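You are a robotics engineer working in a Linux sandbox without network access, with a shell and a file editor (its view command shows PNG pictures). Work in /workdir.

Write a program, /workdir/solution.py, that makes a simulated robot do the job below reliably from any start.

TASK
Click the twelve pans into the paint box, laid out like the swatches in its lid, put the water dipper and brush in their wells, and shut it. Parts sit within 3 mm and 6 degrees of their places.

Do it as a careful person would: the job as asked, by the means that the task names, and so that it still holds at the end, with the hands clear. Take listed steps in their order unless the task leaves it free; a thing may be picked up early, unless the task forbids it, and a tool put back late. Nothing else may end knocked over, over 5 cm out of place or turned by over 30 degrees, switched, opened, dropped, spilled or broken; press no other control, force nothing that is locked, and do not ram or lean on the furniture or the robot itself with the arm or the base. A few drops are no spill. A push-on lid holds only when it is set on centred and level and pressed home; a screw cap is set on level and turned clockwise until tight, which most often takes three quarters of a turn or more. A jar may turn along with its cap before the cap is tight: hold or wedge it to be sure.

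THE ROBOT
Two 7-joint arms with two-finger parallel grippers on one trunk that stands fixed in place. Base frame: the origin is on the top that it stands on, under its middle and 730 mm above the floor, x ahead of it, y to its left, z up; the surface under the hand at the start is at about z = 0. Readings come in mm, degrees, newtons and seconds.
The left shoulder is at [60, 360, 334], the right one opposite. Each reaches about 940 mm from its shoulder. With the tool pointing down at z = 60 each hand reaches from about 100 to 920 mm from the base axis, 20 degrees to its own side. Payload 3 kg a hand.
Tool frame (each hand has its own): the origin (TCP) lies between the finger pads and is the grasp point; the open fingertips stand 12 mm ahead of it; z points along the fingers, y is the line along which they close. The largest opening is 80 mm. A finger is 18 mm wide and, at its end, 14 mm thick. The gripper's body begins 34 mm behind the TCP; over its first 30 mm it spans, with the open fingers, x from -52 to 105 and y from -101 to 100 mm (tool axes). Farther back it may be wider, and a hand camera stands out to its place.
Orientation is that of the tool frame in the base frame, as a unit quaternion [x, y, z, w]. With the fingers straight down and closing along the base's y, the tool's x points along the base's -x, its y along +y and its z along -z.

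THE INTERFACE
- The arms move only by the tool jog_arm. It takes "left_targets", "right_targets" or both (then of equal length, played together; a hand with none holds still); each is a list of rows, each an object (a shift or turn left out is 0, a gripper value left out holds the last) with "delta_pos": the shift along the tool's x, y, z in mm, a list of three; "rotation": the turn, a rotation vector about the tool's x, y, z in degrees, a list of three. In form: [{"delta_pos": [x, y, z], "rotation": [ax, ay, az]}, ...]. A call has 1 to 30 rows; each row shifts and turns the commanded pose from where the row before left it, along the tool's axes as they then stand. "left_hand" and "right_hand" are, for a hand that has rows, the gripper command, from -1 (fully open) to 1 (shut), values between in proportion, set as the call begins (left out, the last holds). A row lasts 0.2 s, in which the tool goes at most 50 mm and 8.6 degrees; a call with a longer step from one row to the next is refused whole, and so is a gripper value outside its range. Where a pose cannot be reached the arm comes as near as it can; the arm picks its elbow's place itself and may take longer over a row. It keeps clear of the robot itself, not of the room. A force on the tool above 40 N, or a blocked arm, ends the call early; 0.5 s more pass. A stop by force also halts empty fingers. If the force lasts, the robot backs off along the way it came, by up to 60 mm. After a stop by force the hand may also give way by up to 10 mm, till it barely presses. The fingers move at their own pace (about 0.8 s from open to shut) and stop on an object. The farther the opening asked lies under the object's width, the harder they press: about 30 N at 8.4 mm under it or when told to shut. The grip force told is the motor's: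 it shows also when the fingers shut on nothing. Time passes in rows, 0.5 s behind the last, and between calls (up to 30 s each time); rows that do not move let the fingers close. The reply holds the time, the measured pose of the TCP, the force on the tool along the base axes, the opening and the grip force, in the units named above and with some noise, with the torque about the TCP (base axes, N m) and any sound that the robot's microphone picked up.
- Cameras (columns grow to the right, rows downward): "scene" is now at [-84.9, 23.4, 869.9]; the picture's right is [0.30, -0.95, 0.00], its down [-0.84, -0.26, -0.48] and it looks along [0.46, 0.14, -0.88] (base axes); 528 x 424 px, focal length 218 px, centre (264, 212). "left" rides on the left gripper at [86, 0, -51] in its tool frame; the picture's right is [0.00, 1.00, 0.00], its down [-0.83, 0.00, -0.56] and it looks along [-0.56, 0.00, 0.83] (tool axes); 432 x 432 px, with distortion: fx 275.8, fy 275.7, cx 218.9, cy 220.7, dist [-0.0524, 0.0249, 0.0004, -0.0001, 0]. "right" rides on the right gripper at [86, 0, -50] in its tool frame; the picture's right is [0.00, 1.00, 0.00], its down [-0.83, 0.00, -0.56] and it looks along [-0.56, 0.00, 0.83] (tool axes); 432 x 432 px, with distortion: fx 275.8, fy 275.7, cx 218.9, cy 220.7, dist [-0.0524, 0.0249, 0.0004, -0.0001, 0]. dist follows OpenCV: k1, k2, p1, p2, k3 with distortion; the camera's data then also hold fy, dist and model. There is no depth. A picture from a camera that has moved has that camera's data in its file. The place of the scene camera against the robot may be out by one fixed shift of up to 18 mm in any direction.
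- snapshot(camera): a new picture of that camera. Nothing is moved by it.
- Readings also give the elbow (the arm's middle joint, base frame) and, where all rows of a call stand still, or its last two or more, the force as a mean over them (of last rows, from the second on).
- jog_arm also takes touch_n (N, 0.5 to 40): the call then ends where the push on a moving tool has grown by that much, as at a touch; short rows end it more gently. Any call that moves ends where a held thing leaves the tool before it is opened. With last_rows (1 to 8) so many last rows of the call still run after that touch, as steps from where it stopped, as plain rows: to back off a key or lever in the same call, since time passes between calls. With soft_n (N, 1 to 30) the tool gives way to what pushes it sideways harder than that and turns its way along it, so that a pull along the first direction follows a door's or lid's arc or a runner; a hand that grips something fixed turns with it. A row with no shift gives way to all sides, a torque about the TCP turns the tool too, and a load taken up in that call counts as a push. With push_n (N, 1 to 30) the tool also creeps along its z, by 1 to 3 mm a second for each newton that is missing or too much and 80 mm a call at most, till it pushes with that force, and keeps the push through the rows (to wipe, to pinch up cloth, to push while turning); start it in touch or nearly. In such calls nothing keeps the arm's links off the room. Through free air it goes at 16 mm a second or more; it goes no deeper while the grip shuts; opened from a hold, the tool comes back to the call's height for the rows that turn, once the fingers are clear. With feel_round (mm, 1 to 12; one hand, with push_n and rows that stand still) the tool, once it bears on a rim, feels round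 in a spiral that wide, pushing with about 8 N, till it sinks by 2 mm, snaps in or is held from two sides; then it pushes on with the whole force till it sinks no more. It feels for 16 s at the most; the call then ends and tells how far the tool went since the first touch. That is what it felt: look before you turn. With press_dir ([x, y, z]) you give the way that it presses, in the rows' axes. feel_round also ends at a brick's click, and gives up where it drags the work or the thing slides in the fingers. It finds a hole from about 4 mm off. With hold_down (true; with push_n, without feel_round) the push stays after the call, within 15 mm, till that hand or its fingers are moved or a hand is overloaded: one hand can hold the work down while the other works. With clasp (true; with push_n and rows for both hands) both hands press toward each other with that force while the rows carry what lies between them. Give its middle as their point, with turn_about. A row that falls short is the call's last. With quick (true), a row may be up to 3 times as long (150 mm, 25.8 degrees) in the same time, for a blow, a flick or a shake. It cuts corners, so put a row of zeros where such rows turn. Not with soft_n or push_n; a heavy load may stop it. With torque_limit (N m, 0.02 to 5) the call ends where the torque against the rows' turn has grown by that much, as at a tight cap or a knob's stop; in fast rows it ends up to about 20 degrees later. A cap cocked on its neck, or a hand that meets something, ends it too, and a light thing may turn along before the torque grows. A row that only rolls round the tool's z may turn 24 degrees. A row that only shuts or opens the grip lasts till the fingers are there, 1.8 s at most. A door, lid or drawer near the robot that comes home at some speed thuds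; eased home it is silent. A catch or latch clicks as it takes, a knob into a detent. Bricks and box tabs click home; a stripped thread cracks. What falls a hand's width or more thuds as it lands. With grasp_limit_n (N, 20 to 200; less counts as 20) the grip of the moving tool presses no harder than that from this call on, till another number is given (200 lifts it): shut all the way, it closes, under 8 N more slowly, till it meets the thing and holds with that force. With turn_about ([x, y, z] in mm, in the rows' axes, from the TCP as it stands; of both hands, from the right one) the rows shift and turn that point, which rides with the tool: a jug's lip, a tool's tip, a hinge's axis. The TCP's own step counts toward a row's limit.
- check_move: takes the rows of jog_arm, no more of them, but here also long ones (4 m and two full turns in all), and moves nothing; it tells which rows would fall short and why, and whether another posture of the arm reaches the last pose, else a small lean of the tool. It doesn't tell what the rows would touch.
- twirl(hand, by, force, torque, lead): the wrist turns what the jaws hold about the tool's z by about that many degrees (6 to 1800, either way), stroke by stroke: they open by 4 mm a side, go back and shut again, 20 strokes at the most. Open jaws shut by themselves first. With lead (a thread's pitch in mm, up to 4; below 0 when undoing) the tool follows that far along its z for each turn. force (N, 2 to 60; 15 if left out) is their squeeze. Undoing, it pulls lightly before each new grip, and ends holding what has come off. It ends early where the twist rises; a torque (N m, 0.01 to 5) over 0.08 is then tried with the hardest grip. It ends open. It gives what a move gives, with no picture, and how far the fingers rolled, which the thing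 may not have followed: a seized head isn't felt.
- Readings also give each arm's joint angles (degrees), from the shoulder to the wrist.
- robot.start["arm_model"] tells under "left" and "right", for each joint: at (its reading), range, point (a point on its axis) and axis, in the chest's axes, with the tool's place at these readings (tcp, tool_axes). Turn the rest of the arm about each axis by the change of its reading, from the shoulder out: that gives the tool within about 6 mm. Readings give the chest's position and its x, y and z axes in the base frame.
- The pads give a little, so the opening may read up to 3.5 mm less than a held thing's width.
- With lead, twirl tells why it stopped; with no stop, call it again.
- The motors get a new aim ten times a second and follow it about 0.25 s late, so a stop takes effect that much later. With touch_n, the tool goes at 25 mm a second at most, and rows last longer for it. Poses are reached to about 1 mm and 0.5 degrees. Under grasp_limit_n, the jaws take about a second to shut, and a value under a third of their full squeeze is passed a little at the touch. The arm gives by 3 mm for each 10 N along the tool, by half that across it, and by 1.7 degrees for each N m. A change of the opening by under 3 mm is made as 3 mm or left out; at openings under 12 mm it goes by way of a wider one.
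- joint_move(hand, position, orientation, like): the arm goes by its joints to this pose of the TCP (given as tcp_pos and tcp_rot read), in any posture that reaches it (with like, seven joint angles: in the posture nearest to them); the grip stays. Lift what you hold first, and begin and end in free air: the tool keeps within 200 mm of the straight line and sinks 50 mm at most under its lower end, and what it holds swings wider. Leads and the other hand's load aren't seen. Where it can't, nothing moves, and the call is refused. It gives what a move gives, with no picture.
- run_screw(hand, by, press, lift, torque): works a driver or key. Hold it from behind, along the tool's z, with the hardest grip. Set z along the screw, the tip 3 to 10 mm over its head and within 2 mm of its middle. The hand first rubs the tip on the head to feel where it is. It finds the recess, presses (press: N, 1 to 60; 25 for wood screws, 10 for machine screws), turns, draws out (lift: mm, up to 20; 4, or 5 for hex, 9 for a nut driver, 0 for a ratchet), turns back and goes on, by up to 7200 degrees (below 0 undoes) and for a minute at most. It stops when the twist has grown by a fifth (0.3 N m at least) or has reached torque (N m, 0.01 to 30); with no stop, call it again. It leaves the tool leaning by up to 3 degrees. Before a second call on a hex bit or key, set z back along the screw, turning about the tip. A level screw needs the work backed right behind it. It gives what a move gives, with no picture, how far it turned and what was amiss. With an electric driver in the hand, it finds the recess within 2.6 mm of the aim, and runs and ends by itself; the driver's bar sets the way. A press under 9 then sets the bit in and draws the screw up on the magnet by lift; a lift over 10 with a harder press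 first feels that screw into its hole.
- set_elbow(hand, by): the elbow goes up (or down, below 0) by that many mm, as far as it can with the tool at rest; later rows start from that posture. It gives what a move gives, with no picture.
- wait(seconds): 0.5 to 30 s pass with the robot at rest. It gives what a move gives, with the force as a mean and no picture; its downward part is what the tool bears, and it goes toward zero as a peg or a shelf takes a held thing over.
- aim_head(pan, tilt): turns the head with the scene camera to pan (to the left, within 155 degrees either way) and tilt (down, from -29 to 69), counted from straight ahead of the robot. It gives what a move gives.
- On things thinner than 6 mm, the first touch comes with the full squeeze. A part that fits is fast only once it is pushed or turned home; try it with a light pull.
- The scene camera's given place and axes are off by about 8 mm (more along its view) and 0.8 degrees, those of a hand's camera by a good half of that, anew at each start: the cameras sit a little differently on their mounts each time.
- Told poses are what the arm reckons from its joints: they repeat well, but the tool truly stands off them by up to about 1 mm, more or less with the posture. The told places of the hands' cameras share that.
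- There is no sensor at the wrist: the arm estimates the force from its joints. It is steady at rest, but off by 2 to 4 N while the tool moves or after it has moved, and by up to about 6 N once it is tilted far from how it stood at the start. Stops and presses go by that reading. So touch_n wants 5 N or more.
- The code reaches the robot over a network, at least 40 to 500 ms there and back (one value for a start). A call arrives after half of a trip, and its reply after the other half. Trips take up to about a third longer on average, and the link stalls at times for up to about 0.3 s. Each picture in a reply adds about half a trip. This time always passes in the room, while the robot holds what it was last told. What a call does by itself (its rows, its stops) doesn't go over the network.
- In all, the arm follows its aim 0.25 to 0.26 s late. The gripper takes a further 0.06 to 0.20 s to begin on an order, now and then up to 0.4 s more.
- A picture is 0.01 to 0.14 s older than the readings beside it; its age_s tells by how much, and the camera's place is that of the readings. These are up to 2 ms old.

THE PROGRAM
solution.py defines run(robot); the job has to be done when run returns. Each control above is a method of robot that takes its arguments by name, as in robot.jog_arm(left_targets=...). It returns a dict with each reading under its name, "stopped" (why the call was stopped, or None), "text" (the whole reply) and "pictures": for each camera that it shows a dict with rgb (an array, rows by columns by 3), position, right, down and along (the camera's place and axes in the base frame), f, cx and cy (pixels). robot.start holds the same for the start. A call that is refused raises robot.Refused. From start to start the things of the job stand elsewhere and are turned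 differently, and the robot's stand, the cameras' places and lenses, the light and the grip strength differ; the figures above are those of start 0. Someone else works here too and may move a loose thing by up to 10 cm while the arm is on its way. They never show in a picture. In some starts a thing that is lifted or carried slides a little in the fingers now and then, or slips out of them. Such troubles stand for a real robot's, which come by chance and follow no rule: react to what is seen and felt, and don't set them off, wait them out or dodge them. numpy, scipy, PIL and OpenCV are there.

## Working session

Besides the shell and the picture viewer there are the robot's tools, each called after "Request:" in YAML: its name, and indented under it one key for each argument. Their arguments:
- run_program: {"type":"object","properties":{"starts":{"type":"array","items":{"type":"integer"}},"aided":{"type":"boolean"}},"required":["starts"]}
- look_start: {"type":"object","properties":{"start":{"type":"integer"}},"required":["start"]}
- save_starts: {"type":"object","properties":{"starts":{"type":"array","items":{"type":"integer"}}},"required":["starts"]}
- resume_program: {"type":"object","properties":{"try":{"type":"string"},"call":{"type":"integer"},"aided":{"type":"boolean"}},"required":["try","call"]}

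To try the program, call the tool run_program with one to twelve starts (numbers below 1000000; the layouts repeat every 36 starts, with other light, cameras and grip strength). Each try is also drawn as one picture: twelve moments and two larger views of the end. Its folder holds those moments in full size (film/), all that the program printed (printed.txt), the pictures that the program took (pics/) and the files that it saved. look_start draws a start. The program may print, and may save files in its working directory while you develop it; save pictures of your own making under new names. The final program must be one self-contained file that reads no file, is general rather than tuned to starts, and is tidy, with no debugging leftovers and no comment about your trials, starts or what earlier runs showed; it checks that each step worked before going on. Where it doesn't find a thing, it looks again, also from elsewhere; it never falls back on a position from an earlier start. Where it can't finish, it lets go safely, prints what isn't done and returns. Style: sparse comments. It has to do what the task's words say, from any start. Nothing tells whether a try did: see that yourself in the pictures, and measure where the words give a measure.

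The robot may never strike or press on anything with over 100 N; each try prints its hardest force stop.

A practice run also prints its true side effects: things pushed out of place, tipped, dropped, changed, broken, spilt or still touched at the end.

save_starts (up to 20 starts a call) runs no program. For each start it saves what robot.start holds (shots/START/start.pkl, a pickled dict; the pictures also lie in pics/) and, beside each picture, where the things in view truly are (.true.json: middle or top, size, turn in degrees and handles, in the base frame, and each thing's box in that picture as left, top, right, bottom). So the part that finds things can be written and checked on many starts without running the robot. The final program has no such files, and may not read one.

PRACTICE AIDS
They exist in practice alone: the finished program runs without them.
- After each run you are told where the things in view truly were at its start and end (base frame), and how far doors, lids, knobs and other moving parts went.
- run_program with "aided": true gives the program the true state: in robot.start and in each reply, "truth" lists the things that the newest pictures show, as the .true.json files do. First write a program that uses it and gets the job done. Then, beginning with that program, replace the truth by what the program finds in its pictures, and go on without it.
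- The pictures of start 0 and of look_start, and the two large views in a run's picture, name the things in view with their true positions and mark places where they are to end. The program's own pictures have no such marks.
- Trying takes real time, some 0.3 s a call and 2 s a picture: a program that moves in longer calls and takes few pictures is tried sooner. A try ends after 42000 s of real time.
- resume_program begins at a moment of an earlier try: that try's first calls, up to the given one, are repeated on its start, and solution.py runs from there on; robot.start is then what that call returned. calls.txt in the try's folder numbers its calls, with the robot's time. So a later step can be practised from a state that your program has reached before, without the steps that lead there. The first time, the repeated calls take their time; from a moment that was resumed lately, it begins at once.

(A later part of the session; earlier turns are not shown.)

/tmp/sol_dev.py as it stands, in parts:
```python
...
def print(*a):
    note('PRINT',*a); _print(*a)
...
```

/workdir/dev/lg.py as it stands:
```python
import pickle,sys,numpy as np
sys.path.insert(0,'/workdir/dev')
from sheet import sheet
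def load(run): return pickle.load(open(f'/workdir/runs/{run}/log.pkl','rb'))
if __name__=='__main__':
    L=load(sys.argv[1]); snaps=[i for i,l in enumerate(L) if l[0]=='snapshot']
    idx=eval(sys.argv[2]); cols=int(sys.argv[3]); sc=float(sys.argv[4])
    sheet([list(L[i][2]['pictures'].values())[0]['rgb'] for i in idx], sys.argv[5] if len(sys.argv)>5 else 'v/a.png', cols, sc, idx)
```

Request:
run_program:
  starts: [147,148,149,150,151,152,153,154,155,156,157,158]

```text
start 147: the program ran to its end; ended at 1129 s after 734 calls; force stops 0; side effects: none; picture: runs/033_start147/film.png
truly, at the start (base frame, mm): paint box middle [550.0, 100.0, 15.0], turned 180.0 degrees; water dipper middle [274.0, 14.0, 17.0], turned 90.0 degrees; watercolor brush middle [861.0, 25.0, 14.0], turned 5.0 degrees; yellow paint pan middle [499.0, 241.0, 7.0], turned -104.0 degrees; orange paint pan middle [260.0, 290.0, 7.0], turned 73.0 degrees; red paint pan middle [323.0, 122.0, 15.0], turned -176.0 degrees; pink paint pan middle [561.0, 243.0, 7.0], turned 28.0 degrees; purple paint pan middle [175.0, 60.0, 15.0], turned -103.0 degrees; blue paint pan middle [731.0, 86.0, 15.0], turned -40.0 degrees; teal paint pan middle [219.0, 221.0, 7.0], turned -165.0 degrees; green paint pan middle [636.0, 220.0, 7.0], turned 115.0 degrees; beige paint pan middle [823.0, 95.0, 15.0], turned 75.0 degrees; brown paint pan middle [717.0, 158.0, 15.0], turned 158.0 degrees; gray paint pan middle [866.0, 190.0, 10.0], turned 62.0 degrees; black paint pan middle [422.0, 266.0, 7.0], turned 48.0 degrees; paint box lid middle [550.0, -35.0, 46.0], turned to 150.0 degrees (shut 0.0, open 150.0)
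truly, at the end (base frame, mm): paint box middle [551.0, 100.0, 15.0], turned 180.0 degrees; water dipper middle [478.0, 78.0, 26.0], turned 10.0 degrees; watercolor brush middle [550.0, 148.0, 23.0], turned -180.0 degrees; yellow paint pan middle [629.0, 56.0, 24.0], turned 0.0 degrees; orange paint pan middle [605.0, 56.0, 24.0], turned 0.0 degrees; red paint pan middle [582.0, 56.0, 24.0], turned -180.0 degrees; pink paint pan middle [558.0, 56.0, 24.0], turned 0.0 degrees; purple paint pan middle [535.0, 56.0, 24.0], turned 0.0 degrees; blue paint pan middle [511.0, 56.0, 24.0], turned 180.0 degrees; teal paint pan middle [629.0, 106.0, 24.0], turned -180.0 degrees; green paint pan middle [605.0, 106.0, 24.0], turned 180.0 degrees; beige paint pan middle [582.0, 106.0, 24.0], turned 0.0 degrees; brown paint pan middle [558.0, 106.0, 24.0], turned 180.0 degrees; gray paint pan middle [535.0, 106.0, 24.0], turned 180.0 degrees; black paint pan middle [511.0, 106.0, 24.0], turned 0.0 degrees; paint box lid middle [551.0, 101.0, 35.0], turned to -0.0 degrees (shut 0.0, open 150.0)
truly, parts that move: paint box lid turns from 0 (shut) to 150 (open) degrees: 150 at the start, -0 to 150 on the way, -0 at the end
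Trying again: the part slipped out of the fingers.
Trying again: the part slipped out of the fingers.
The paint box is filled and shut.
cpu 77 s, wall 1086 s, 735 calls, 93 pictures

start 148: the program ran to its end; ended at 985 s after 695 calls; force stops 0; side effects: none; picture: runs/033_start148/film.png
truly, at the start (base frame, mm): paint box middle [450.0, 100.0, 15.0], turned -180.0 degrees; water dipper middle [187.0, -38.0, 17.0], turned 50.0 degrees; watercolor brush middle [686.0, -13.0, 14.0], turned 133.0 degrees; yellow paint pan middle [334.0, 306.0, 7.0], turned 86.0 degrees; orange paint pan middle [198.0, 221.0, 7.0], turned 151.0 degrees; red paint pan middle [193.0, 159.0, 15.0], turned -15.0 degrees; pink paint pan middle [609.0, 256.0, 7.0], turned -31.0 degrees; purple paint pan middle [131.0, 87.0, 15.0], turned -116.0 degrees; blue paint pan middle [634.0, 93.0, 15.0], turned 44.0 degrees; teal paint pan middle [105.0, 148.0, 15.0], turned 64.0 degrees; green paint pan middle [552.0, 245.0, 7.0], turned -133.0 degrees; beige paint pan middle [761.0, 133.0, 15.0], turned 100.0 degrees; brown paint pan middle [485.0, 226.0, 7.0], turned -162.0 degrees; gray paint pan middle [826.0, 65.0, 15.0], turned 103.0 degrees; black paint pan middle [290.0, 78.0, 15.0], turned 173.0 degrees; paint box lid middle [450.0, -35.0, 46.0], turned to 150.0 degrees (shut 0.0, open 150.0)
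truly, at the end (base frame, mm): paint box middle [451.0, 99.0, 15.0], turned 180.0 degrees; water dipper middle [377.0, 77.0, 26.0], turned -40.0 degrees; watercolor brush middle [451.0, 148.0, 23.0], turned 180.0 degrees; yellow paint pan middle [529.0, 55.0, 24.0], turned 180.0 degrees; orange paint pan middle [505.0, 55.0, 24.0], turned -179.0 degrees; red paint pan middle [482.0, 55.0, 24.0], turned 0.0 degrees; pink paint pan middle [458.0, 55.0, 24.0], turned 0.0 degrees; purple paint pan middle [435.0, 55.0, 24.0], turned 0.0 degrees; blue paint pan middle [411.0, 55.0, 24.0], turned 0.0 degrees; teal paint pan middle [529.0, 105.0, 24.0], turned 180.0 degrees; green paint pan middle [505.0, 105.0, 24.0], turned 180.0 degrees; beige paint pan middle [482.0, 105.0, 24.0], turned -180.0 degrees; brown paint pan middle [458.0, 105.0, 24.0], turned 180.0 degrees; gray paint pan middle [435.0, 105.0, 24.0], turned 180.0 degrees; black paint pan middle [411.0, 105.0, 24.0], turned 180.0 degrees; paint box lid middle [451.0, 100.0, 35.0], turned to -0.0 degrees (shut 0.0, open 150.0)
truly, parts that move: paint box lid turns from 0 (shut) to 150 (open) degrees: 150 at the start, -0 to 150 on the way, -0 at the end
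The paint box is filled and shut.
cpu 60 s, wall 982 s, 696 calls, 84 pictures

start 149: the program ran to its end; ended at 877 s after 649 calls; force stops 0; side effects: none; picture: runs/033_start149/film.png
truly, at the start (base frame, mm): paint box middle [450.0, 100.0, 15.0], turned -180.0 degrees; water dipper middle [224.0, -20.0, 17.0], turned 136.0 degrees; watercolor brush middle [708.0, -22.0, 14.0], turned -40.0 degrees; yellow paint pan middle [242.0, 71.0, 15.0], turned 148.0 degrees; orange paint pan middle [184.0, 70.0, 15.0], turned 11.0 degrees; red paint pan middle [230.0, 189.0, 10.0], turned 120.0 degrees; pink paint pan middle [632.0, 245.0, 7.0], turned 103.0 degrees; purple paint pan middle [222.0, 280.0, 7.0], turned -18.0 degrees; blue paint pan middle [505.0, 289.0, 7.0], turned -104.0 degrees; teal paint pan middle [86.0, 96.0, 15.0], turned -61.0 degrees; green paint pan middle [448.0, 236.0, 7.0], turned -21.0 degrees; beige paint pan middle [799.0, 167.0, 15.0], turned 70.0 degrees; brown paint pan middle [522.0, 246.0, 7.0], turned 66.0 degrees; gray paint pan middle [760.0, 86.0, 15.0], turned -179.0 degrees; black paint pan middle [371.0, 259.0, 7.0], turned -35.0 degrees; paint box lid middle [450.0, -35.0, 46.0], turned to 150.0 degrees (shut 0.0, open 150.0)
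truly, at the end (base frame, mm): paint box middle [451.0, 100.0, 15.0], turned -180.0 degrees; water dipper middle [377.0, 78.0, 26.0], turned 45.0 degrees; watercolor brush middle [451.0, 149.0, 23.0], turned 180.0 degrees; yellow paint pan middle [529.0, 56.0, 24.0], turned -180.0 degrees; orange paint pan middle [505.0, 56.0, 24.0], turned 180.0 degrees; red paint pan middle [482.0, 56.0, 24.0], turned 0.0 degrees; pink paint pan middle [458.0, 56.0, 24.0], turned -180.0 degrees; purple paint pan middle [435.0, 56.0, 24.0], turned 0.0 degrees; blue paint pan middle [411.0, 56.0, 24.0], turned 180.0 degrees; teal paint pan middle [529.0, 106.0, 24.0], turned 0.0 degrees; green paint pan middle [505.0, 106.0, 24.0], turned 0.0 degrees; beige paint pan middle [482.0, 106.0, 24.0], turned 0.0 degrees; brown paint pan middle [458.0, 106.0, 24.0], turned 0.0 degrees; gray paint pan middle [435.0, 106.0, 24.0], turned -180.0 degrees; black paint pan middle [411.0, 106.0, 24.0], turned 180.0 degrees; paint box lid middle [451.0, 101.0, 35.0], turned to -0.0 degrees (shut 0.0, open 150.0)
truly, parts that move: paint box lid turns from 0 (shut) to 150 (open) degrees: 150 at the start, -0 to 150 on the way, -0 at the end
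The paint box is filled and shut.
cpu 64 s, wall 905 s, 650 calls, 79 pictures

start 150: the program ran to its end; ended at 891 s after 676 calls; force stops 0; side effects: none; picture: runs/033_start150/film.png
truly, at the start (base frame, mm): paint box middle [450.0, 100.0, 15.0], turned -180.0 degrees; water dipper middle [137.0, -17.0, 17.0], turned -46.0 degrees; watercolor brush middle [739.0, -64.0, 14.0], turned 109.0 degrees; yellow paint pan middle [362.0, 198.0, 7.0], turned -16.0 degrees; orange paint pan middle [163.0, 113.0, 15.0], turned 177.0 degrees; red paint pan middle [213.0, 58.0, 15.0], turned -177.0 degrees; pink paint pan middle [582.0, 242.0, 7.0], turned 179.0 degrees; purple paint pan middle [181.0, 278.0, 7.0], turned 166.0 degrees; blue paint pan middle [637.0, 91.0, 15.0], turned -160.0 degrees; teal paint pan middle [67.0, 96.0, 14.0], turned -120.0 degrees; green paint pan middle [658.0, 154.0, 15.0], turned 73.0 degrees; beige paint pan middle [736.0, 165.0, 15.0], turned 38.0 degrees; brown paint pan middle [495.0, 210.0, 7.0], turned 62.0 degrees; gray paint pan middle [723.0, 220.0, 7.0], turned 66.0 degrees; black paint pan middle [282.0, 61.0, 15.0], turned 1.0 degrees; paint box lid middle [450.0, -35.0, 46.0], turned to 150.0 degrees (shut 0.0, open 150.0)
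truly, at the end (base frame, mm): paint box middle [451.0, 100.0, 15.0], turned -180.0 degrees; water dipper middle [378.0, 78.0, 26.0], turned -167.0 degrees; watercolor brush middle [450.0, 148.0, 23.0], turned -180.0 degrees; yellow paint pan middle [529.0, 56.0, 24.0], turned 180.0 degrees; orange paint pan middle [505.0, 56.0, 24.0], turned 180.0 degrees; red paint pan middle [482.0, 56.0, 24.0], turned 180.0 degrees; pink paint pan middle [458.0, 56.0, 24.0], turned 180.0 degrees; purple paint pan middle [435.0, 56.0, 24.0], turned 180.0 degrees; blue paint pan middle [411.0, 56.0, 24.0], turned -180.0 degrees; teal paint pan middle [529.0, 106.0, 24.0], turned 0.0 degrees; green paint pan middle [505.0, 106.0, 24.0], turned 0.0 degrees; beige paint pan middle [482.0, 106.0, 24.0], turned 1.0 degrees; brown paint pan middle [458.0, 106.0, 24.0], turned 0.0 degrees; gray paint pan middle [435.0, 106.0, 24.0], turned 0.0 degrees; black paint pan middle [411.0, 106.0, 24.0], turned 0.0 degrees; paint box lid middle [451.0, 101.0, 35.0], turned to -0.0 degrees (shut 0.0, open 150.0)
truly, parts that move: paint box lid turns from 0 (shut) to 150 (open) degrees: 150 at the start, -0 to 150 on the way, -0 at the end
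The paint box is filled and shut.
cpu 60 s, wall 906 s, 677 calls, 82 pictures

start 151: the program ran to its end; ended at 914 s after 719 calls; force stops 0; side effects: none; picture: runs/033_start151/film.png
truly, at the start (base frame, mm): paint box middle [550.0, 150.0, 15.0], turned -180.0 degrees; water dipper middle [305.0, -21.0, 17.0], turned 156.0 degrees; watercolor brush middle [767.0, -29.0, 14.0], turned 176.0 degrees; yellow paint pan middle [522.0, 308.0, 7.0], turned 82.0 degrees; orange paint pan middle [247.0, 129.0, 15.0], turned 103.0 degrees; red paint pan middle [179.0, 131.0, 15.0], turned 115.0 degrees; pink paint pan middle [795.0, 139.0, 15.0], turned 135.0 degrees; purple paint pan middle [329.0, 286.0, 7.0], turned -48.0 degrees; blue paint pan middle [624.0, 324.0, 7.0], turned 88.0 degrees; teal paint pan middle [313.0, 338.0, 7.0], turned 76.0 degrees; green paint pan middle [678.0, 259.0, 7.0], turned 28.0 degrees; beige paint pan middle [865.0, 106.0, 15.0], turned 163.0 degrees; brown paint pan middle [711.0, 379.0, 7.0], turned -31.0 degrees; gray paint pan middle [836.0, 233.0, 12.0], turned -45.0 degrees; black paint pan middle [390.0, 128.0, 15.0], turned 173.0 degrees; paint box lid middle [550.0, 15.0, 46.0], turned to 150.0 degrees (shut 0.0, open 150.0)
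truly, at the end (base frame, mm): paint box middle [551.0, 150.0, 15.0], turned -180.0 degrees; water dipper middle [478.0, 128.0, 26.0], turned 38.0 degrees; watercolor brush middle [551.0, 199.0, 23.0], turned -180.0 degrees; yellow paint pan middle [629.0, 106.0, 24.0], turned -180.0 degrees; orange paint pan middle [605.0, 106.0, 24.0], turned 180.0 degrees; red paint pan middle [582.0, 106.0, 24.0], turned -180.0 degrees; pink paint pan middle [558.0, 106.0, 24.0], turned -180.0 degrees; purple paint pan middle [535.0, 106.0, 24.0], turned 0.0 degrees; blue paint pan middle [511.0, 106.0, 24.0], turned 0.0 degrees; teal paint pan middle [629.0, 156.0, 24.0], turned 0.0 degrees; green paint pan middle [605.0, 156.0, 24.0], turned 0.0 degrees; beige paint pan middle [582.0, 156.0, 24.0], turned 0.0 degrees; brown paint pan middle [558.0, 156.0, 24.0], turned 0.0 degrees; gray paint pan middle [535.0, 156.0, 24.0], turned 180.0 degrees; black paint pan middle [511.0, 156.0, 24.0], turned 180.0 degrees; paint box lid middle [551.0, 151.0, 35.0], turned to -0.0 degrees (shut 0.0, open 150.0)
truly, parts that move: paint box lid turns from 0 (shut) to 150 (open) degrees: 150 at the start, -0 to 150 on the way, -0 at the end
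The paint box is filled and shut.
cpu 59 s, wall 917 s, 720 calls, 86 pictures

start 152: the program ran to its end; ended at 1075 s after 710 calls; force stops 0; side effects: none; picture: runs/033_start152/film.png
truly, at the start (base frame, mm): paint box middle [450.0, 100.0, 15.0], turned -180.0 degrees; water dipper middle [109.0, 50.0, 17.0], turned -77.0 degrees; watercolor brush middle [698.0, -50.0, 14.0], turned 151.0 degrees; yellow paint pan middle [321.0, 97.0, 15.0], turned -81.0 degrees; orange paint pan middle [81.0, 146.0, 15.0], turned -7.0 degrees; red paint pan middle [231.0, 219.0, 7.0], turned -176.0 degrees; pink paint pan middle [697.0, 269.0, 7.0], turned 91.0 degrees; purple paint pan middle [206.0, 279.0, 7.0], turned -72.0 degrees; blue paint pan middle [662.0, 134.0, 15.0], turned 176.0 degrees; teal paint pan middle [166.0, 182.0, 12.0], turned 1.0 degrees; green paint pan middle [614.0, 187.0, 11.0], turned 89.0 degrees; beige paint pan middle [814.0, 61.0, 15.0], turned -42.0 degrees; brown paint pan middle [702.0, 148.0, 15.0], turned 144.0 degrees; gray paint pan middle [735.0, 67.0, 15.0], turned 94.0 degrees; black paint pan middle [369.0, 246.0, 7.0], turned -106.0 degrees; paint box lid middle [450.0, -35.0, 46.0], turned to 150.0 degrees (shut 0.0, open 150.0)
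truly, at the end (base frame, mm): paint box middle [451.0, 100.0, 15.0], turned 180.0 degrees; water dipper middle [378.0, 78.0, 26.0], turned -76.0 degrees; watercolor brush middle [450.0, 148.0, 23.0], turned 180.0 degrees; yellow paint pan middle [529.0, 55.0, 24.0], turned 1.0 degrees; orange paint pan middle [505.0, 56.0, 24.0], turned 0.0 degrees; red paint pan middle [482.0, 56.0, 24.0], turned 180.0 degrees; pink paint pan middle [458.0, 56.0, 24.0], turned 0.0 degrees; purple paint pan middle [435.0, 56.0, 24.0], turned 0.0 degrees; blue paint pan middle [411.0, 56.0, 24.0], turned 180.0 degrees; teal paint pan middle [529.0, 105.0, 24.0], turned 180.0 degrees; green paint pan middle [505.0, 106.0, 24.0], turned -180.0 degrees; beige paint pan middle [482.0, 106.0, 24.0], turned 180.0 degrees; brown paint pan middle [458.0, 106.0, 24.0], turned -180.0 degrees; gray paint pan middle [435.0, 106.0, 24.0], turned 0.0 degrees; black paint pan middle [411.0, 106.0, 24.0], turned -180.0 degrees; paint box lid middle [451.0, 100.0, 35.0], turned to -0.0 degrees (shut 0.0, open 150.0)
truly, parts that move: paint box lid turns from 0 (shut) to 150 (open) degrees: 150 at the start, -0 to 150 on the way, -0 at the end
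The paint box is filled and shut.
cpu 65 s, wall 1063 s, 711 calls, 86 pictures

start 153: the program ran to its end; ended at 918 s after 683 calls; force stops 0; side effects: none; picture: runs/033_start153/film.png
truly, at the start (base frame, mm): paint box middle [550.0, 100.0, 15.0], turned -180.0 degrees; water dipper middle [192.0, 9.0, 17.0], turned -14.0 degrees; watercolor brush middle [785.0, -43.0, 14.0], turned -62.0 degrees; yellow paint pan middle [445.0, 227.0, 7.0], turned -126.0 degrees; orange paint pan middle [211.0, 231.0, 7.0], turned 45.0 degrees; red paint pan middle [192.0, 76.0, 15.0], turned 129.0 degrees; pink paint pan middle [747.0, 133.0, 15.0], turned -106.0 degrees; purple paint pan middle [308.0, 117.0, 15.0], turned -19.0 degrees; blue paint pan middle [683.0, 301.0, 7.0], turned -62.0 degrees; teal paint pan middle [261.0, 245.0, 7.0], turned 71.0 degrees; green paint pan middle [557.0, 201.0, 7.0], turned 22.0 degrees; beige paint pan middle [827.0, 232.0, 7.0], turned -103.0 degrees; brown paint pan middle [690.0, 241.0, 7.0], turned 147.0 degrees; gray paint pan middle [913.0, 182.0, 12.0], turned 134.0 degrees; black paint pan middle [403.0, 72.0, 15.0], turned 43.0 degrees; paint box lid middle [550.0, -35.0, 46.0], turned to 150.0 degrees (shut 0.0, open 150.0)
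truly, at the end (base frame, mm): paint box middle [552.0, 99.0, 15.0], turned 179.0 degrees; water dipper middle [479.0, 78.0, 26.0], turned -106.0 degrees; watercolor brush middle [553.0, 148.0, 23.0], turned 179.0 degrees; yellow paint pan middle [629.0, 54.0, 24.0], turned 179.0 degrees; orange paint pan middle [606.0, 54.0, 24.0], turned -1.0 degrees; red paint pan middle [582.0, 54.0, 24.0], turned 179.0 degrees; pink paint pan middle [559.0, 55.0, 24.0], turned 179.0 degrees; purple paint pan middle [535.0, 55.0, 24.0], turned 0.0 degrees; blue paint pan middle [512.0, 55.0, 24.0], turned 179.0 degrees; teal paint pan middle [630.0, 104.0, 24.0], turned 179.0 degrees; green paint pan middle [606.0, 104.0, 24.0], turned -1.0 degrees; beige paint pan middle [583.0, 104.0, 24.0], turned 179.0 degrees; brown paint pan middle [559.0, 105.0, 24.0], turned 179.0 degrees; gray paint pan middle [536.0, 105.0, 24.0], turned 179.0 degrees; black paint pan middle [512.0, 105.0, 24.0], turned -1.0 degrees; paint box lid middle [552.0, 100.0, 35.0], turned to -0.0 degrees (shut 0.0, open 150.0)
truly, parts that move: paint box lid turns from 0 (shut) to 150 (open) degrees: 150 at the start, -0 to 150 on the way, -0 at the end
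The paint box is filled and shut.
cpu 58 s, wall 927 s, 684 calls, 82 pictures

start 154: the program ran to its end; ended at 1012 s after 729 calls; force stops 0; side effects: none; picture: runs/033_start154/film.png
truly, at the start (base frame, mm): paint box middle [550.0, 100.0, 15.0], turned -180.0 degrees; water dipper middle [179.0, 49.0, 17.0], turned -125.0 degrees; watercolor brush middle [799.0, -68.0, 14.0], turned 118.0 degrees; yellow paint pan middle [462.0, 247.0, 7.0], turned -89.0 degrees; orange paint pan middle [307.0, 154.0, 15.0], turned 135.0 degrees; red paint pan middle [174.0, 277.0, 7.0], turned -138.0 degrees; pink paint pan middle [699.0, 280.0, 7.0], turned -123.0 degrees; purple paint pan middle [284.0, 106.0, 15.0], turned 130.0 degrees; blue paint pan middle [735.0, 80.0, 15.0], turned -15.0 degrees; teal paint pan middle [207.0, 109.0, 15.0], turned -5.0 degrees; green paint pan middle [622.0, 224.0, 7.0], turned -94.0 degrees; beige paint pan middle [890.0, 72.0, 15.0], turned -154.0 degrees; brown paint pan middle [781.0, 154.0, 15.0], turned -84.0 degrees; gray paint pan middle [898.0, 262.0, 7.0], turned 67.0 degrees; black paint pan middle [401.0, 237.0, 7.0], turned -29.0 degrees; paint box lid middle [550.0, -35.0, 46.0], turned to 150.0 degrees (shut 0.0, open 150.0)
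truly, at the end (base frame, mm): paint box middle [551.0, 100.0, 15.0], turned -180.0 degrees; water dipper middle [478.0, 78.0, 26.0], turned 157.0 degrees; watercolor brush middle [551.0, 149.0, 23.0], turned 180.0 degrees; yellow paint pan middle [629.0, 56.0, 24.0], turned 0.0 degrees; orange paint pan middle [606.0, 56.0, 24.0], turned -180.0 degrees; red paint pan middle [582.0, 56.0, 24.0], turned 0.0 degrees; pink paint pan middle [559.0, 56.0, 24.0], turned -180.0 degrees; purple paint pan middle [535.0, 56.0, 24.0], turned -180.0 degrees; blue paint pan middle [512.0, 56.0, 24.0], turned 0.0 degrees; teal paint pan middle [629.0, 106.0, 24.0], turned 0.0 degrees; green paint pan middle [606.0, 106.0, 24.0], turned -180.0 degrees; beige paint pan middle [582.0, 106.0, 24.0], turned -180.0 degrees; brown paint pan middle [559.0, 106.0, 24.0], turned 0.0 degrees; gray paint pan middle [535.0, 106.0, 24.0], turned 0.0 degrees; black paint pan middle [512.0, 106.0, 24.0], turned 0.0 degrees; paint box lid middle [551.0, 101.0, 35.0], turned to -0.0 degrees (shut 0.0, open 150.0)
truly, parts that move: paint box lid turns from 0 (shut) to 150 (open) degrees: 150 at the start, -0 to 150 on the way, -0 at the end
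Trying again: the fingers missed a pan.
The paint box is filled and shut.
cpu 77 s, wall 1031 s, 730 calls, 97 pictures

start 155: the program ran to its end; ended at 911 s after 735 calls; force stops 0; side effects: none; picture: runs/033_start155/film.png
truly, at the start (base frame, mm): paint box middle [450.0, 100.0, 15.0], turned -180.0 degrees; water dipper middle [162.0, -44.0, 17.0], turned 66.0 degrees; watercolor brush middle [685.0, -54.0, 14.0], turned 134.0 degrees; yellow paint pan middle [310.0, 161.0, 15.0], turned 148.0 degrees; orange paint pan middle [106.0, 83.0, 15.0], turned 35.0 degrees; red paint pan middle [205.0, 306.0, 7.0], turned -11.0 degrees; pink paint pan middle [438.0, 231.0, 7.0], turned 174.0 degrees; purple paint pan middle [202.0, 219.0, 7.0], turned 124.0 degrees; blue paint pan middle [693.0, 251.0, 7.0], turned -16.0 degrees; teal paint pan middle [56.0, 134.0, 10.0], turned -47.0 degrees; green paint pan middle [672.0, 115.0, 15.0], turned 71.0 degrees; beige paint pan middle [771.0, 258.0, 7.0], turned -87.0 degrees; brown paint pan middle [571.0, 250.0, 7.0], turned 82.0 degrees; gray paint pan middle [658.0, 52.0, 15.0], turned 21.0 degrees; black paint pan middle [337.0, 231.0, 7.0], turned -3.0 degrees; paint box lid middle [450.0, -35.0, 46.0], turned to 150.0 degrees (shut 0.0, open 150.0)
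truly, at the end (base frame, mm): paint box middle [451.0, 100.0, 15.0], turned 180.0 degrees; water dipper middle [377.0, 78.0, 26.0], turned -40.0 degrees; watercolor brush middle [450.0, 149.0, 23.0], turned 180.0 degrees; yellow paint pan middle [529.0, 56.0, 24.0], turned 180.0 degrees; orange paint pan middle [505.0, 56.0, 24.0], turned 0.0 degrees; red paint pan middle [482.0, 56.0, 24.0], turned 0.0 degrees; pink paint pan middle [458.0, 56.0, 24.0], turned 180.0 degrees; purple paint pan middle [435.0, 56.0, 24.0], turned -180.0 degrees; blue paint pan middle [411.0, 56.0, 24.0], turned 0.0 degrees; teal paint pan middle [529.0, 106.0, 24.0], turned 0.0 degrees; green paint pan middle [505.0, 106.0, 24.0], turned 0.0 degrees; beige paint pan middle [482.0, 106.0, 24.0], turned 180.0 degrees; brown paint pan middle [458.0, 106.0, 24.0], turned 0.0 degrees; gray paint pan middle [435.0, 106.0, 24.0], turned 0.0 degrees; black paint pan middle [411.0, 106.0, 24.0], turned 0.0 degrees; paint box lid middle [451.0, 101.0, 35.0], turned to -0.0 degrees (shut 0.0, open 150.0)
truly, parts that move: paint box lid turns from 0 (shut) to 150 (open) degrees: 150 at the start, -0 to 150 on the way, -0 at the end
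Trying again: the fingers missed a pan.
The paint box is filled and shut.
cpu 78 s, wall 948 s, 736 calls, 94 pictures

start 156: the program ran to its end; ended at 973 s after 672 calls; force stops 0; side effects: none; picture: runs/033_start156/film.png
truly, at the start (base frame, mm): paint box middle [550.0, 100.0, 15.0], turned -180.0 degrees; water dipper middle [251.0, 14.0, 17.0], turned -92.0 degrees; watercolor brush middle [840.0, 22.0, 14.0], turned 165.0 degrees; yellow paint pan middle [495.0, 303.0, 7.0], turned -62.0 degrees; orange paint pan middle [325.0, 139.0, 15.0], turned -128.0 degrees; red paint pan middle [276.0, 216.0, 7.0], turned -121.0 degrees; pink paint pan middle [710.0, 281.0, 7.0], turned 146.0 degrees; purple paint pan middle [178.0, 74.0, 15.0], turned 81.0 degrees; blue paint pan middle [750.0, 111.0, 15.0], turned -5.0 degrees; teal paint pan middle [244.0, 82.0, 15.0], turned 71.0 degrees; green paint pan middle [614.0, 304.0, 7.0], turned -167.0 degrees; beige paint pan middle [876.0, 242.0, 7.0], turned 80.0 degrees; brown paint pan middle [622.0, 212.0, 7.0], turned -106.0 degrees; gray paint pan middle [838.0, 117.0, 15.0], turned 169.0 degrees; black paint pan middle [407.0, 132.0, 15.0], turned -28.0 degrees; paint box lid middle [550.0, -35.0, 46.0], turned to 150.0 degrees (shut 0.0, open 150.0)
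truly, at the end (base frame, mm): paint box middle [551.0, 100.0, 15.0], turned -180.0 degrees; water dipper middle [478.0, 78.0, 26.0], turned 179.0 degrees; watercolor brush middle [551.0, 149.0, 23.0], turned -180.0 degrees; yellow paint pan middle [629.0, 56.0, 24.0], turned 0.0 degrees; orange paint pan middle [605.0, 56.0, 24.0], turned 0.0 degrees; red paint pan middle [582.0, 56.0, 24.0], turned 0.0 degrees; pink paint pan middle [558.0, 56.0, 24.0], turned -180.0 degrees; purple paint pan middle [535.0, 56.0, 24.0], turned 180.0 degrees; blue paint pan middle [511.0, 56.0, 24.0], turned 0.0 degrees; teal paint pan middle [629.0, 106.0, 24.0], turned -180.0 degrees; green paint pan middle [605.0, 106.0, 24.0], turned -180.0 degrees; beige paint pan middle [582.0, 106.0, 24.0], turned -180.0 degrees; brown paint pan middle [558.0, 106.0, 24.0], turned 180.0 degrees; gray paint pan middle [535.0, 106.0, 24.0], turned 0.0 degrees; black paint pan middle [511.0, 106.0, 24.0], turned 0.0 degrees; paint box lid middle [551.0, 101.0, 35.0], turned to -0.0 degrees (shut 0.0, open 150.0)
truly, parts that move: paint box lid turns from 0 (shut) to 150 (open) degrees: 150 at the start, -0 to 150 on the way, -0 at the end
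Trying again: the pan does not lie as it did.
The paint box is filled and shut.
cpu 64 s, wall 985 s, 673 calls, 84 pictures

start 157: the program ran to its end; ended at 1136 s after 725 calls; force stops 3, the hardest at 82 N; side effects: none; picture: runs/033_start157/film.png
truly, at the start (base frame, mm): paint box middle [500.0, 100.0, 15.0], turned -180.0 degrees; water dipper middle [226.0, -71.0, 17.0], turned -15.0 degrees; watercolor brush middle [761.0, -70.0, 14.0], turned 28.0 degrees; yellow paint pan middle [380.0, 252.0, 7.0], turned 118.0 degrees; orange paint pan middle [189.0, 122.0, 15.0], turned 44.0 degrees; red paint pan middle [241.0, 211.0, 7.0], turned 145.0 degrees; pink paint pan middle [663.0, 147.0, 15.0], turned 114.0 degrees; purple paint pan middle [205.0, 50.0, 15.0], turned -39.0 degrees; blue paint pan middle [659.0, 286.0, 7.0], turned 116.0 degrees; teal paint pan middle [128.0, 123.0, 15.0], turned 18.0 degrees; green paint pan middle [603.0, 216.0, 7.0], turned 43.0 degrees; beige paint pan middle [809.0, 152.0, 15.0], turned -28.0 degrees; brown paint pan middle [624.0, 60.0, 15.0], turned -172.0 degrees; gray paint pan middle [859.0, 168.0, 15.0], turned -23.0 degrees; black paint pan middle [362.0, 160.0, 15.0], turned -170.0 degrees; paint box lid middle [500.0, -35.0, 46.0], turned to 150.0 degrees (shut 0.0, open 150.0)
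truly, at the end (base frame, mm): paint box middle [502.0, 98.0, 15.0], turned 179.0 degrees; water dipper middle [429.0, 77.0, 26.0], turned -135.0 degrees; watercolor brush middle [502.0, 147.0, 23.0], turned 179.0 degrees; yellow paint pan middle [580.0, 53.0, 24.0], turned 179.0 degrees; orange paint pan middle [556.0, 54.0, 24.0], turned 179.0 degrees; red paint pan middle [533.0, 54.0, 24.0], turned 179.0 degrees; pink paint pan middle [509.0, 54.0, 24.0], turned 179.0 degrees; purple paint pan middle [486.0, 54.0, 24.0], turned 0.0 degrees; blue paint pan middle [462.0, 55.0, 24.0], turned -1.0 degrees; teal paint pan middle [580.0, 103.0, 24.0], turned -1.0 degrees; green paint pan middle [557.0, 104.0, 24.0], turned 0.0 degrees; beige paint pan middle [533.0, 104.0, 24.0], turned -1.0 degrees; brown paint pan middle [510.0, 104.0, 24.0], turned 179.0 degrees; gray paint pan middle [486.0, 104.0, 24.0], turned -1.0 degrees; black paint pan middle [463.0, 105.0, 24.0], turned 179.0 degrees; paint box lid middle [502.0, 99.0, 35.0], turned to -0.0 degrees (shut 0.0, open 150.0)
truly, parts that move: paint box lid turns from 0 (shut) to 150 (open) degrees: 150 at the start, -0 to 150 on the way, -0 at the end
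Trying again: the fingers met something on their way down.
Trying again: the fingers met something on their way down.
Trying again: a pan had to be freed first.
The paint box is filled and shut.
cpu 67 s, wall 1096 s, 726 calls, 95 pictures

start 158: the program ran to its end; ended at 1058 s after 738 calls; force stops 0; side effects: none; picture: runs/033_start158/film.png
truly, at the start (base frame, mm): paint box middle [566.0, 133.0, 15.0], turned 9.0 degrees; water dipper middle [267.0, -21.0, 17.0], turned -155.0 degrees; watercolor brush middle [865.0, -46.0, 14.0], turned 63.0 degrees; orange paint pan middle [328.0, 142.0, 15.0], turned -122.0 degrees; red paint pan middle [225.0, 131.0, 15.0], turned -26.0 degrees; pink paint pan middle [703.0, 146.0, 15.0], turned -172.0 degrees; purple paint pan middle [218.0, 261.0, 7.0], turned -158.0 degrees; blue paint pan middle [722.0, 83.0, 15.0], turned 171.0 degrees; teal paint pan middle [180.0, 60.0, 15.0], turned -164.0 degrees; green paint pan middle [781.0, 102.0, 15.0], turned 86.0 degrees; beige paint pan middle [906.0, 119.0, 15.0], turned -16.0 degrees; gray paint pan middle [813.0, 211.0, 7.0], turned -83.0 degrees; green project board middle [550.0, 10.0, 4.0], turned -180.0 degrees; paint box leaflet middle [596.0, -286.0, 133.0], turned 176.0 degrees; paint box lid middle [545.0, 267.0, 44.0], turned to 150.0 degrees (shut 0.0, open 150.0)
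truly, at the end (base frame, mm): paint box middle [567.0, 132.0, 15.0], turned 9.0 degrees; water dipper middle [636.0, 165.0, 26.0], turned -39.0 degrees; watercolor brush middle [576.0, 84.0, 23.0], turned 9.0 degrees; yellow paint pan middle [484.0, 164.0, 24.0], turned 9.0 degrees; orange paint pan middle [507.0, 167.0, 24.0], turned -171.0 degrees; red paint pan middle [530.0, 171.0, 24.0], turned 9.0 degrees; pink paint pan middle [553.0, 175.0, 24.0], turned -171.0 degrees; purple paint pan middle [577.0, 178.0, 24.0], turned -171.0 degrees; blue paint pan middle [600.0, 182.0, 24.0], turned -171.0 degrees; teal paint pan middle [491.0, 114.0, 24.0], turned -171.0 degrees; green paint pan middle [515.0, 118.0, 24.0], turned 9.0 degrees; beige paint pan middle [538.0, 122.0, 24.0], turned 9.0 degrees; brown paint pan middle [561.0, 125.0, 24.0], turned 9.0 degrees; gray paint pan middle [584.0, 129.0, 24.0], turned -171.0 degrees; black paint pan middle [607.0, 132.0, 24.0], turned -171.0 degrees; paint box lid middle [568.0, 131.0, 35.0], turned to -0.0 degrees (shut 0.0, open 150.0)
truly, parts that move: paint box lid turns from 0 (shut) to 150 (open) degrees: 150 at the start, -0 to 150 on the way, -0 at the end
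Trying again: the brush has slid in the fingers.
The paint box is filled and shut.
cpu 107 s, wall 1079 s, 739 calls, 96 pictures
```

```bash
cd /workdir && grep -E "stopped|PRINT" -B3 runs/033_start157/notes.txt | grep -v " press " | grep -E -B3 -A1 "force|met some|freed" | cut -c1-230 | head -40; grep -E "DRAG|DRAW" runs/033_start157/notes.txt
```

```text
[306] STOW pan 2 0.00 [240.63 209.97   6.31] 4 t 479.30
[308] grasp left FETCH [ -4.21   0.    10.16 176.54  -0.    35.12] cost 15.08 lean 22.50 [ 36.4   4.4   2.5 165.9   2.1  32.    1.6]
[311]   hover [-0.16 -0.08  0.33  0.    0.01  0.04] 0.83 [240.81 209.94   6.64]
[313]    call jog_arm ['stopped in row 5 (left hand): the force on the tool passed its limit at 72 N (the readings are from after the stop); the commanded pose is now the measured one']
[315] PRINT Trying again: the fingers met something on their way down.
--
[523] STOW pan 2 0.00 [240.73 209.94   5.97] 6 t 808.30
[525] grasp left FETCH [ -4.21   0.    10.16 176.54  -0.    35.12] cost 15.08 lean 22.50 [ 43.1   4.5  -3.8 166.    3.5  32.    0.5]
[528]   hover [-0.13  0.1  -0.12  0.04 -0.02 -0.1 ] 0.91 [240.78 209.78   5.85]
[530]    call jog_arm ['stopped in row 5 (left hand): the force on the tool passed its limit at 82 N (the readings are from after the stop); the commanded pose is now the measured one']
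[532] PRINT Trying again: the fingers met something on their way down.
--
[540]   place pan [240.81 209.93   5.92] tilt 0 ev 414 m 0.92 1 3
[540] STOW pan 2 0.00 [240.81 209.93   5.92] 7 t 835.30
[543] DRAG pan [240.81 209.93   5.92] [16.   27.71  0.  ] lean 40.00 gain 26.12
[545]    call jog_arm ['stopped in row 4 (left hand): the force on the tool passed its limit at 40 N (the readings are from after the stop); the commanded pose is now the measured one']
[546]   dragged [15.57 27.47  0.57] [-0.4 -3.2  9.3]
[548] PRINT Trying again: a pan had to be freed first.
--
[543] DRAG pan [240.81 209.93   5.92] [16.   27.71  0.  ] lean 40.00 gain 26.12
```

```bash
cd /workdir && python3 - <<'E'
import pickle,numpy as np
L=pickle.load(open('runs/033_start157/log.pkl','rb'))
for i in [311,312,313,314,315,529,530,531,532,543,544,545,546]:
    n,kw,r=L[i]
    if 'left_tcp_pos' not in r: continue
    rows=kw.get('left_targets',[])
    print(i,n,len(rows),np.round(rows[0]['delta_pos'],1) if rows else '',kw.get('touch_n'),r['t'],r['left_tcp_pos'],r['left_wrist_force'],r['left_wrist_torque'],r['left_opening'],r['left_joint angles'],(r['stopped'] or '')[:70])
E
python3 dev/lg.py 033_start157 '[306,311,528]' 3 0.9 v/a.png; grep -n "def finger_blocks" -A32 src/a_geometry.py
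```

```text
312 jog_arm 1 [-0.   0.1 15.6] None 488.2 [251.2, 202.7, 38.6] [-0.3, -0.4, 1.7] [0.03, 0.07, -0.1] 44.6 [36.3, 7.5, 2.6, 166.4, 2.1, 28.6, 1.7] 
313 jog_arm 5 [-0.1 -0.   4.7] 8 490.1 [246.6, 205.4, 23.4] [0.6, 0.1, 0.9] [-0.02, 0.08, -0.07] 44.6 [36.3, 11.0, 2.7, 166.5, 2.1, 24.9, 1.7] stopped in row 5 (left hand): the force on the tool passed its limit a
314 jog_arm 2 [0.1 0.1 3.5] 8 491.6 [246.6, 205.6, 23.2] [0.0, -0.6, 1.2] [-0.02, 0.01, -0.05] 44.6 [36.0, 11.1, 2.8, 166.5, 2.3, 24.8, 1.3] stopped in row 2 (left hand): the force on the tool changed by as much
315 jog_arm 2 [ -0.   0. -20.] None 492.9 [258.9, 197.2, 59.9] [0.0, -0.4, 0.1] [0.05, 0.15, -0.13] 44.6 [35.6, 2.9, 3.1, 165.8, 2.4, 33.7, 1.2] 
529 jog_arm 1 [-0.2 -0.1 16.1] None 818.5 [251.6, 201.9, 38.0] [0.6, 0.2, -1.1] [0.02, 0.15, 0.14] 45.1 [42.9, 7.7, -3.3, 166.3, 4.5, 28.6, -0.2] 
530 jog_arm 5 [0.  0.  4.8] 8 820.4 [246.6, 205.8, 23.2] [-0.6, 0.2, 0.7] [-0.08, 0.08, -0.02] 45.1 [42.6, 11.1, -2.6, 166.6, 5.6, 24.9, -1.1] stopped in row 5 (left hand): the force on the tool passed its limit a
531 jog_arm 2 [-0.  -0.   3.8] 8 821.8 [246.8, 205.2, 23.1] [-1.0, -0.4, 0.0] [-0.03, -0.01, -0.14] 45.1 [42.4, 11.1, -2.4, 166.5, 5.8, 24.9, -1.2] stopped in row 2 (left hand): the force on the tool changed by as much
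532 jog_arm 2 [  0.  -0. -20.] None 823.1 [258.9, 197.6, 60.4] [-0.7, 1.0, 0.6] [-0.08, -0.04, -0.11] 45.1 [42.5, 2.9, -3.6, 165.8, 2.9, 33.7, 0.8] 
544 jog_arm 4 [ 0.9  0.  10.3] None 843.9 [242.0, 209.7, 32.1] [1.7, -0.7, 0.4] [0.02, 0.22, -0.12] 0.0 [24.1, 14.8, 5.3, 158.8, 24.4, 45.4, 6.3] 
545 jog_arm 8 [-1.   0.   1.1] 6 845.5 [242.1, 209.6, 28.7] [0.8, 0.0, 0.5] [-0.15, 0.02, -0.01] 4.9 [24.0, 15.5, 5.4, 158.5, 24.6, 44.8, 6.0] stopped in row 4 (left hand): the force on the tool passed its limit a
546 jog_arm 10 [-1.3 -0.   1.5] None 848.4 [257.4, 237.4, 28.2] [-0.4, -3.2, 9.3] [-0.23, -0.15, -0.12] 0.0 [21.7, 15.8, 1.9, 158.0, 20.5, 45.8, 4.1] 
170:def finger_blocks(opening):
171-    pieces = ((9.0, 0.0, 14.0, -5.0, TIP), (10.0, 0.0, 21.0, -17.0, -5.0),
172-              (10.5, 6.0, 27.0, -36.0, -17.0))
173-    return np.array([block((-x, s * (opening / 2 + y0), z0), (x, s * (opening / 2 + y1), z1))
174-                     for s in (-1, 1) for x, y0, y1, z0, z1 in pieces])
175-
176-
177-HAND = np.array([
178-    block((-23, -104, -135), (23, 104, -32.5)),
179-    block((-54, -20, -84), (0, 20, -40)),
180-    block((68, -18, -76), (108, 18, -36)),
181-    block((20, -10, -94), (70, 10, -54)),
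182-    block((-46, -46, -290), (46, 46, -98)),
183-    block((-24, 40, -158), (24, 104, -108))])
184-
185-MAST = np.array([
186-    *(block((-50, -21, 0), (50, 21, 58), pose(turn(EZ, a))) for a in range(0, 180, 45)),
187-    block((-110, -24, 58), (77, 24, 108)),
188-    block((-90, -20, 108), (18, 20, 900))])
189-FOOT = np.array([
190-    block((-95, -90, 0), (135, 90, 30)),
191-    block((-60, -65, 30), (100, 65, 260)),
192-    block((-60, -40, 30), (125, 40, 260))])
193-PARKED_SHOULDER = block((2, -130, 275), (118, 130, 700))
194-ROBOT_FEET = np.concatenate([MAST] + [placed(FOOT, pose(p=y * EY)) for y in (360, -360)])
195-
196-
197-def hand_blocks(opening):
198-    return np.concatenate([finger_blocks(opening), HAND])
199-
200-
201-def lid_frame(box, angle):
202-    """x as in the box, y from the hinge to the latch, z out of the lid's inside."""
```

View /workdir/v/a.png

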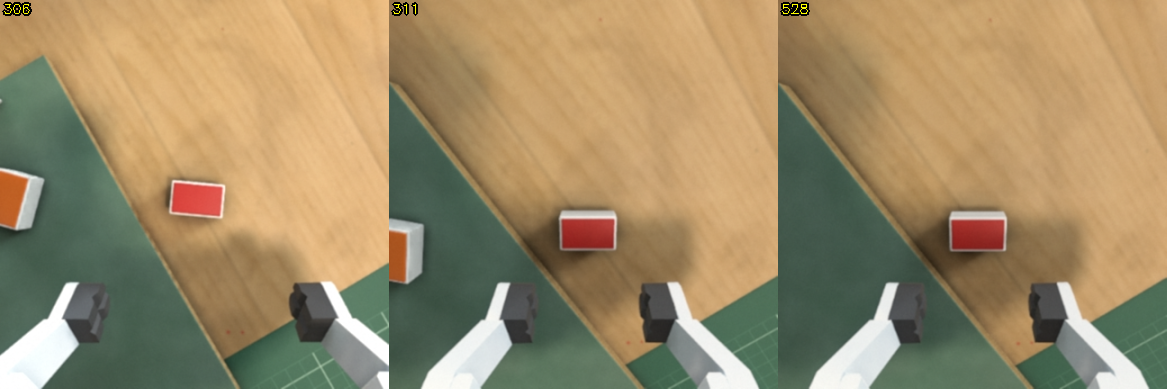

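```bash
cd /workdir && for r in runs/03[123]_*; do echo -n "${r:14} $(grep -o 'board \[.*' $r/notes.txt | head -1 | awk '{print $2,$3,$7}'); "; done; echo; grep -n "def find_board" -B32 -A22 src/c_vision.py | sed -n '1,70p'; grep -n "BOARD_HALF =\|^AREA" src/*.py
```

```text
132 [550. 60. 0.]; 134 [550. 62. 0.]; 135 [452. 10. 0.]; 136 [550. 10. 0.]; 137 [450. 10. 0.]; 138 [552. 60. 0.]; 132 [550. 60. 0.]; 137 [450. 10. 0.]; 139 [550. 10. 0.]; 140 [552. 10. 0.]; 141 [452. 10. 0.]; 142 [450. 10. 0.]; 143 [550. 62. 0.]; 144 [450. 10. 0.]; 145 [450. 10. 0.]; 146 [550. 10. 0.]; 147 [550. 10. 0.]; 148 [450. 10. 0.]; 149 [450. 10. 0.]; 150 [450. 10. 0.]; 151 [550. 60. 0.]; 152 [450. 10. 0.]; 153 [550. 10. 0.]; 154 [550. 10. 0.]; 155 [450. 12. 0.]; 156 [550. 10. 0.]; 157 [500. 8. 0.]; 158 [550. 10. 0.]; 
138-    """The mean of a channel on a level plane, and where it was seen; rows are x, columns y."""
139-    x, y = np.meshgrid(*(np.arange(a, b, cell) for a, b in zip(low, high)), indexing='ij')
140-    points = np.stack([x, y, np.full(x.shape, height)], -1)
141-    total, count = np.zeros(x.shape), np.zeros(x.shape)
142-    for view in views:
143-        uv = view.project(points)
144-        seen = view.shows(uv)
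145-        seen[seen] = ~hidden(view.eye, points[seen], occluders, 2.0)
146-        weight = seen / (1 + (norm(points[..., :2] - view.eye[:2]) / 150) ** 2)
147-        total += weight * sample(channel(view), uv)
148-        count += weight
149-    return (total / np.maximum(count, 1e-6)).astype(np.float32), count > 0
150-
151-
152-def best_frames(image, half, bands, yaws, low, cell):
153-    """For each yaw, the best (score, x, y, yaw) of a rectangle's outline with weighted bands."""
154-    n = int((norm(half) + 16) / cell)
155-    padded = np.pad(image, n)
156-    x, y = np.mgrid[-n:n + 1, -n:n + 1] * cell
157-    found = []
158-    for yaw in yaws:
159-        c, s = np.cos(np.radians(yaw)), np.sin(np.radians(yaw))
160-        beyond = np.maximum(np.abs(c * x + s * y) - half[0], np.abs(c * y - s * x) - half[1])
161-        kernel = np.zeros(x.shape, np.float32)
162-        for start, end, weight in bands:
163-            band = np.clip(np.minimum(beyond - start, end - beyond) / cell + 0.5, 0, 1)
164-            kernel += weight * band / band.sum()
165-        _, score, _, (j, i) = cv2.minMaxLoc(cv2.matchTemplate(padded, kernel, cv2.TM_CCORR))
166-        found.append((score, low[0] + i * cell, low[1] + j * cell, yaw))
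167-    return sorted(found, reverse=True)
168-
169-
170:def find_board(views):
171-    def green(view):
172-        return np.clip((view.rgb[..., 1] - view.rgb[..., 0]) / (view.grey + 10) * 12, -1, 1)
173-
174-    low, cell = (-60, -280), 2.0
175-    image, _ = plan_view(views, green, BOARD_HEIGHT, low, (1080, 480), cell)
176-    bands = ((-10, 0, 1.0), (0, 10, -1.0))
177-    _, x, y, yaw = best_frames(image, BOARD_HALF, bands, np.arange(-12, 12.1, 1.0), low, cell)[0]
178-    return pose(turn(EZ, yaw), (x, y, BOARD_HEIGHT))
179-
180-
181-# The box
182-
183-def outline(centre, half, step=4.0):
184-    """Points and outward normals round a rectangle on the deck."""
185-    rows = []
186-    for k, sign in itertools.product((0, 1), (-1, 1)):
187-        out, along = sign * np.eye(3)[k], np.eye(3)[1 - k]
188-        reach = half[1 - k] - 2.5
189-        for t in np.linspace(-reach, reach, int(2 * reach / step) + 2):
190-            rows.append([np.r_[centre, 0] + out * half[k] + along * t, out])
191-    return np.array(rows)
192-
src/a_geometry.py:34:AREA = np.array([(-20.0, -190.0), (970.0, 424.0)])
```

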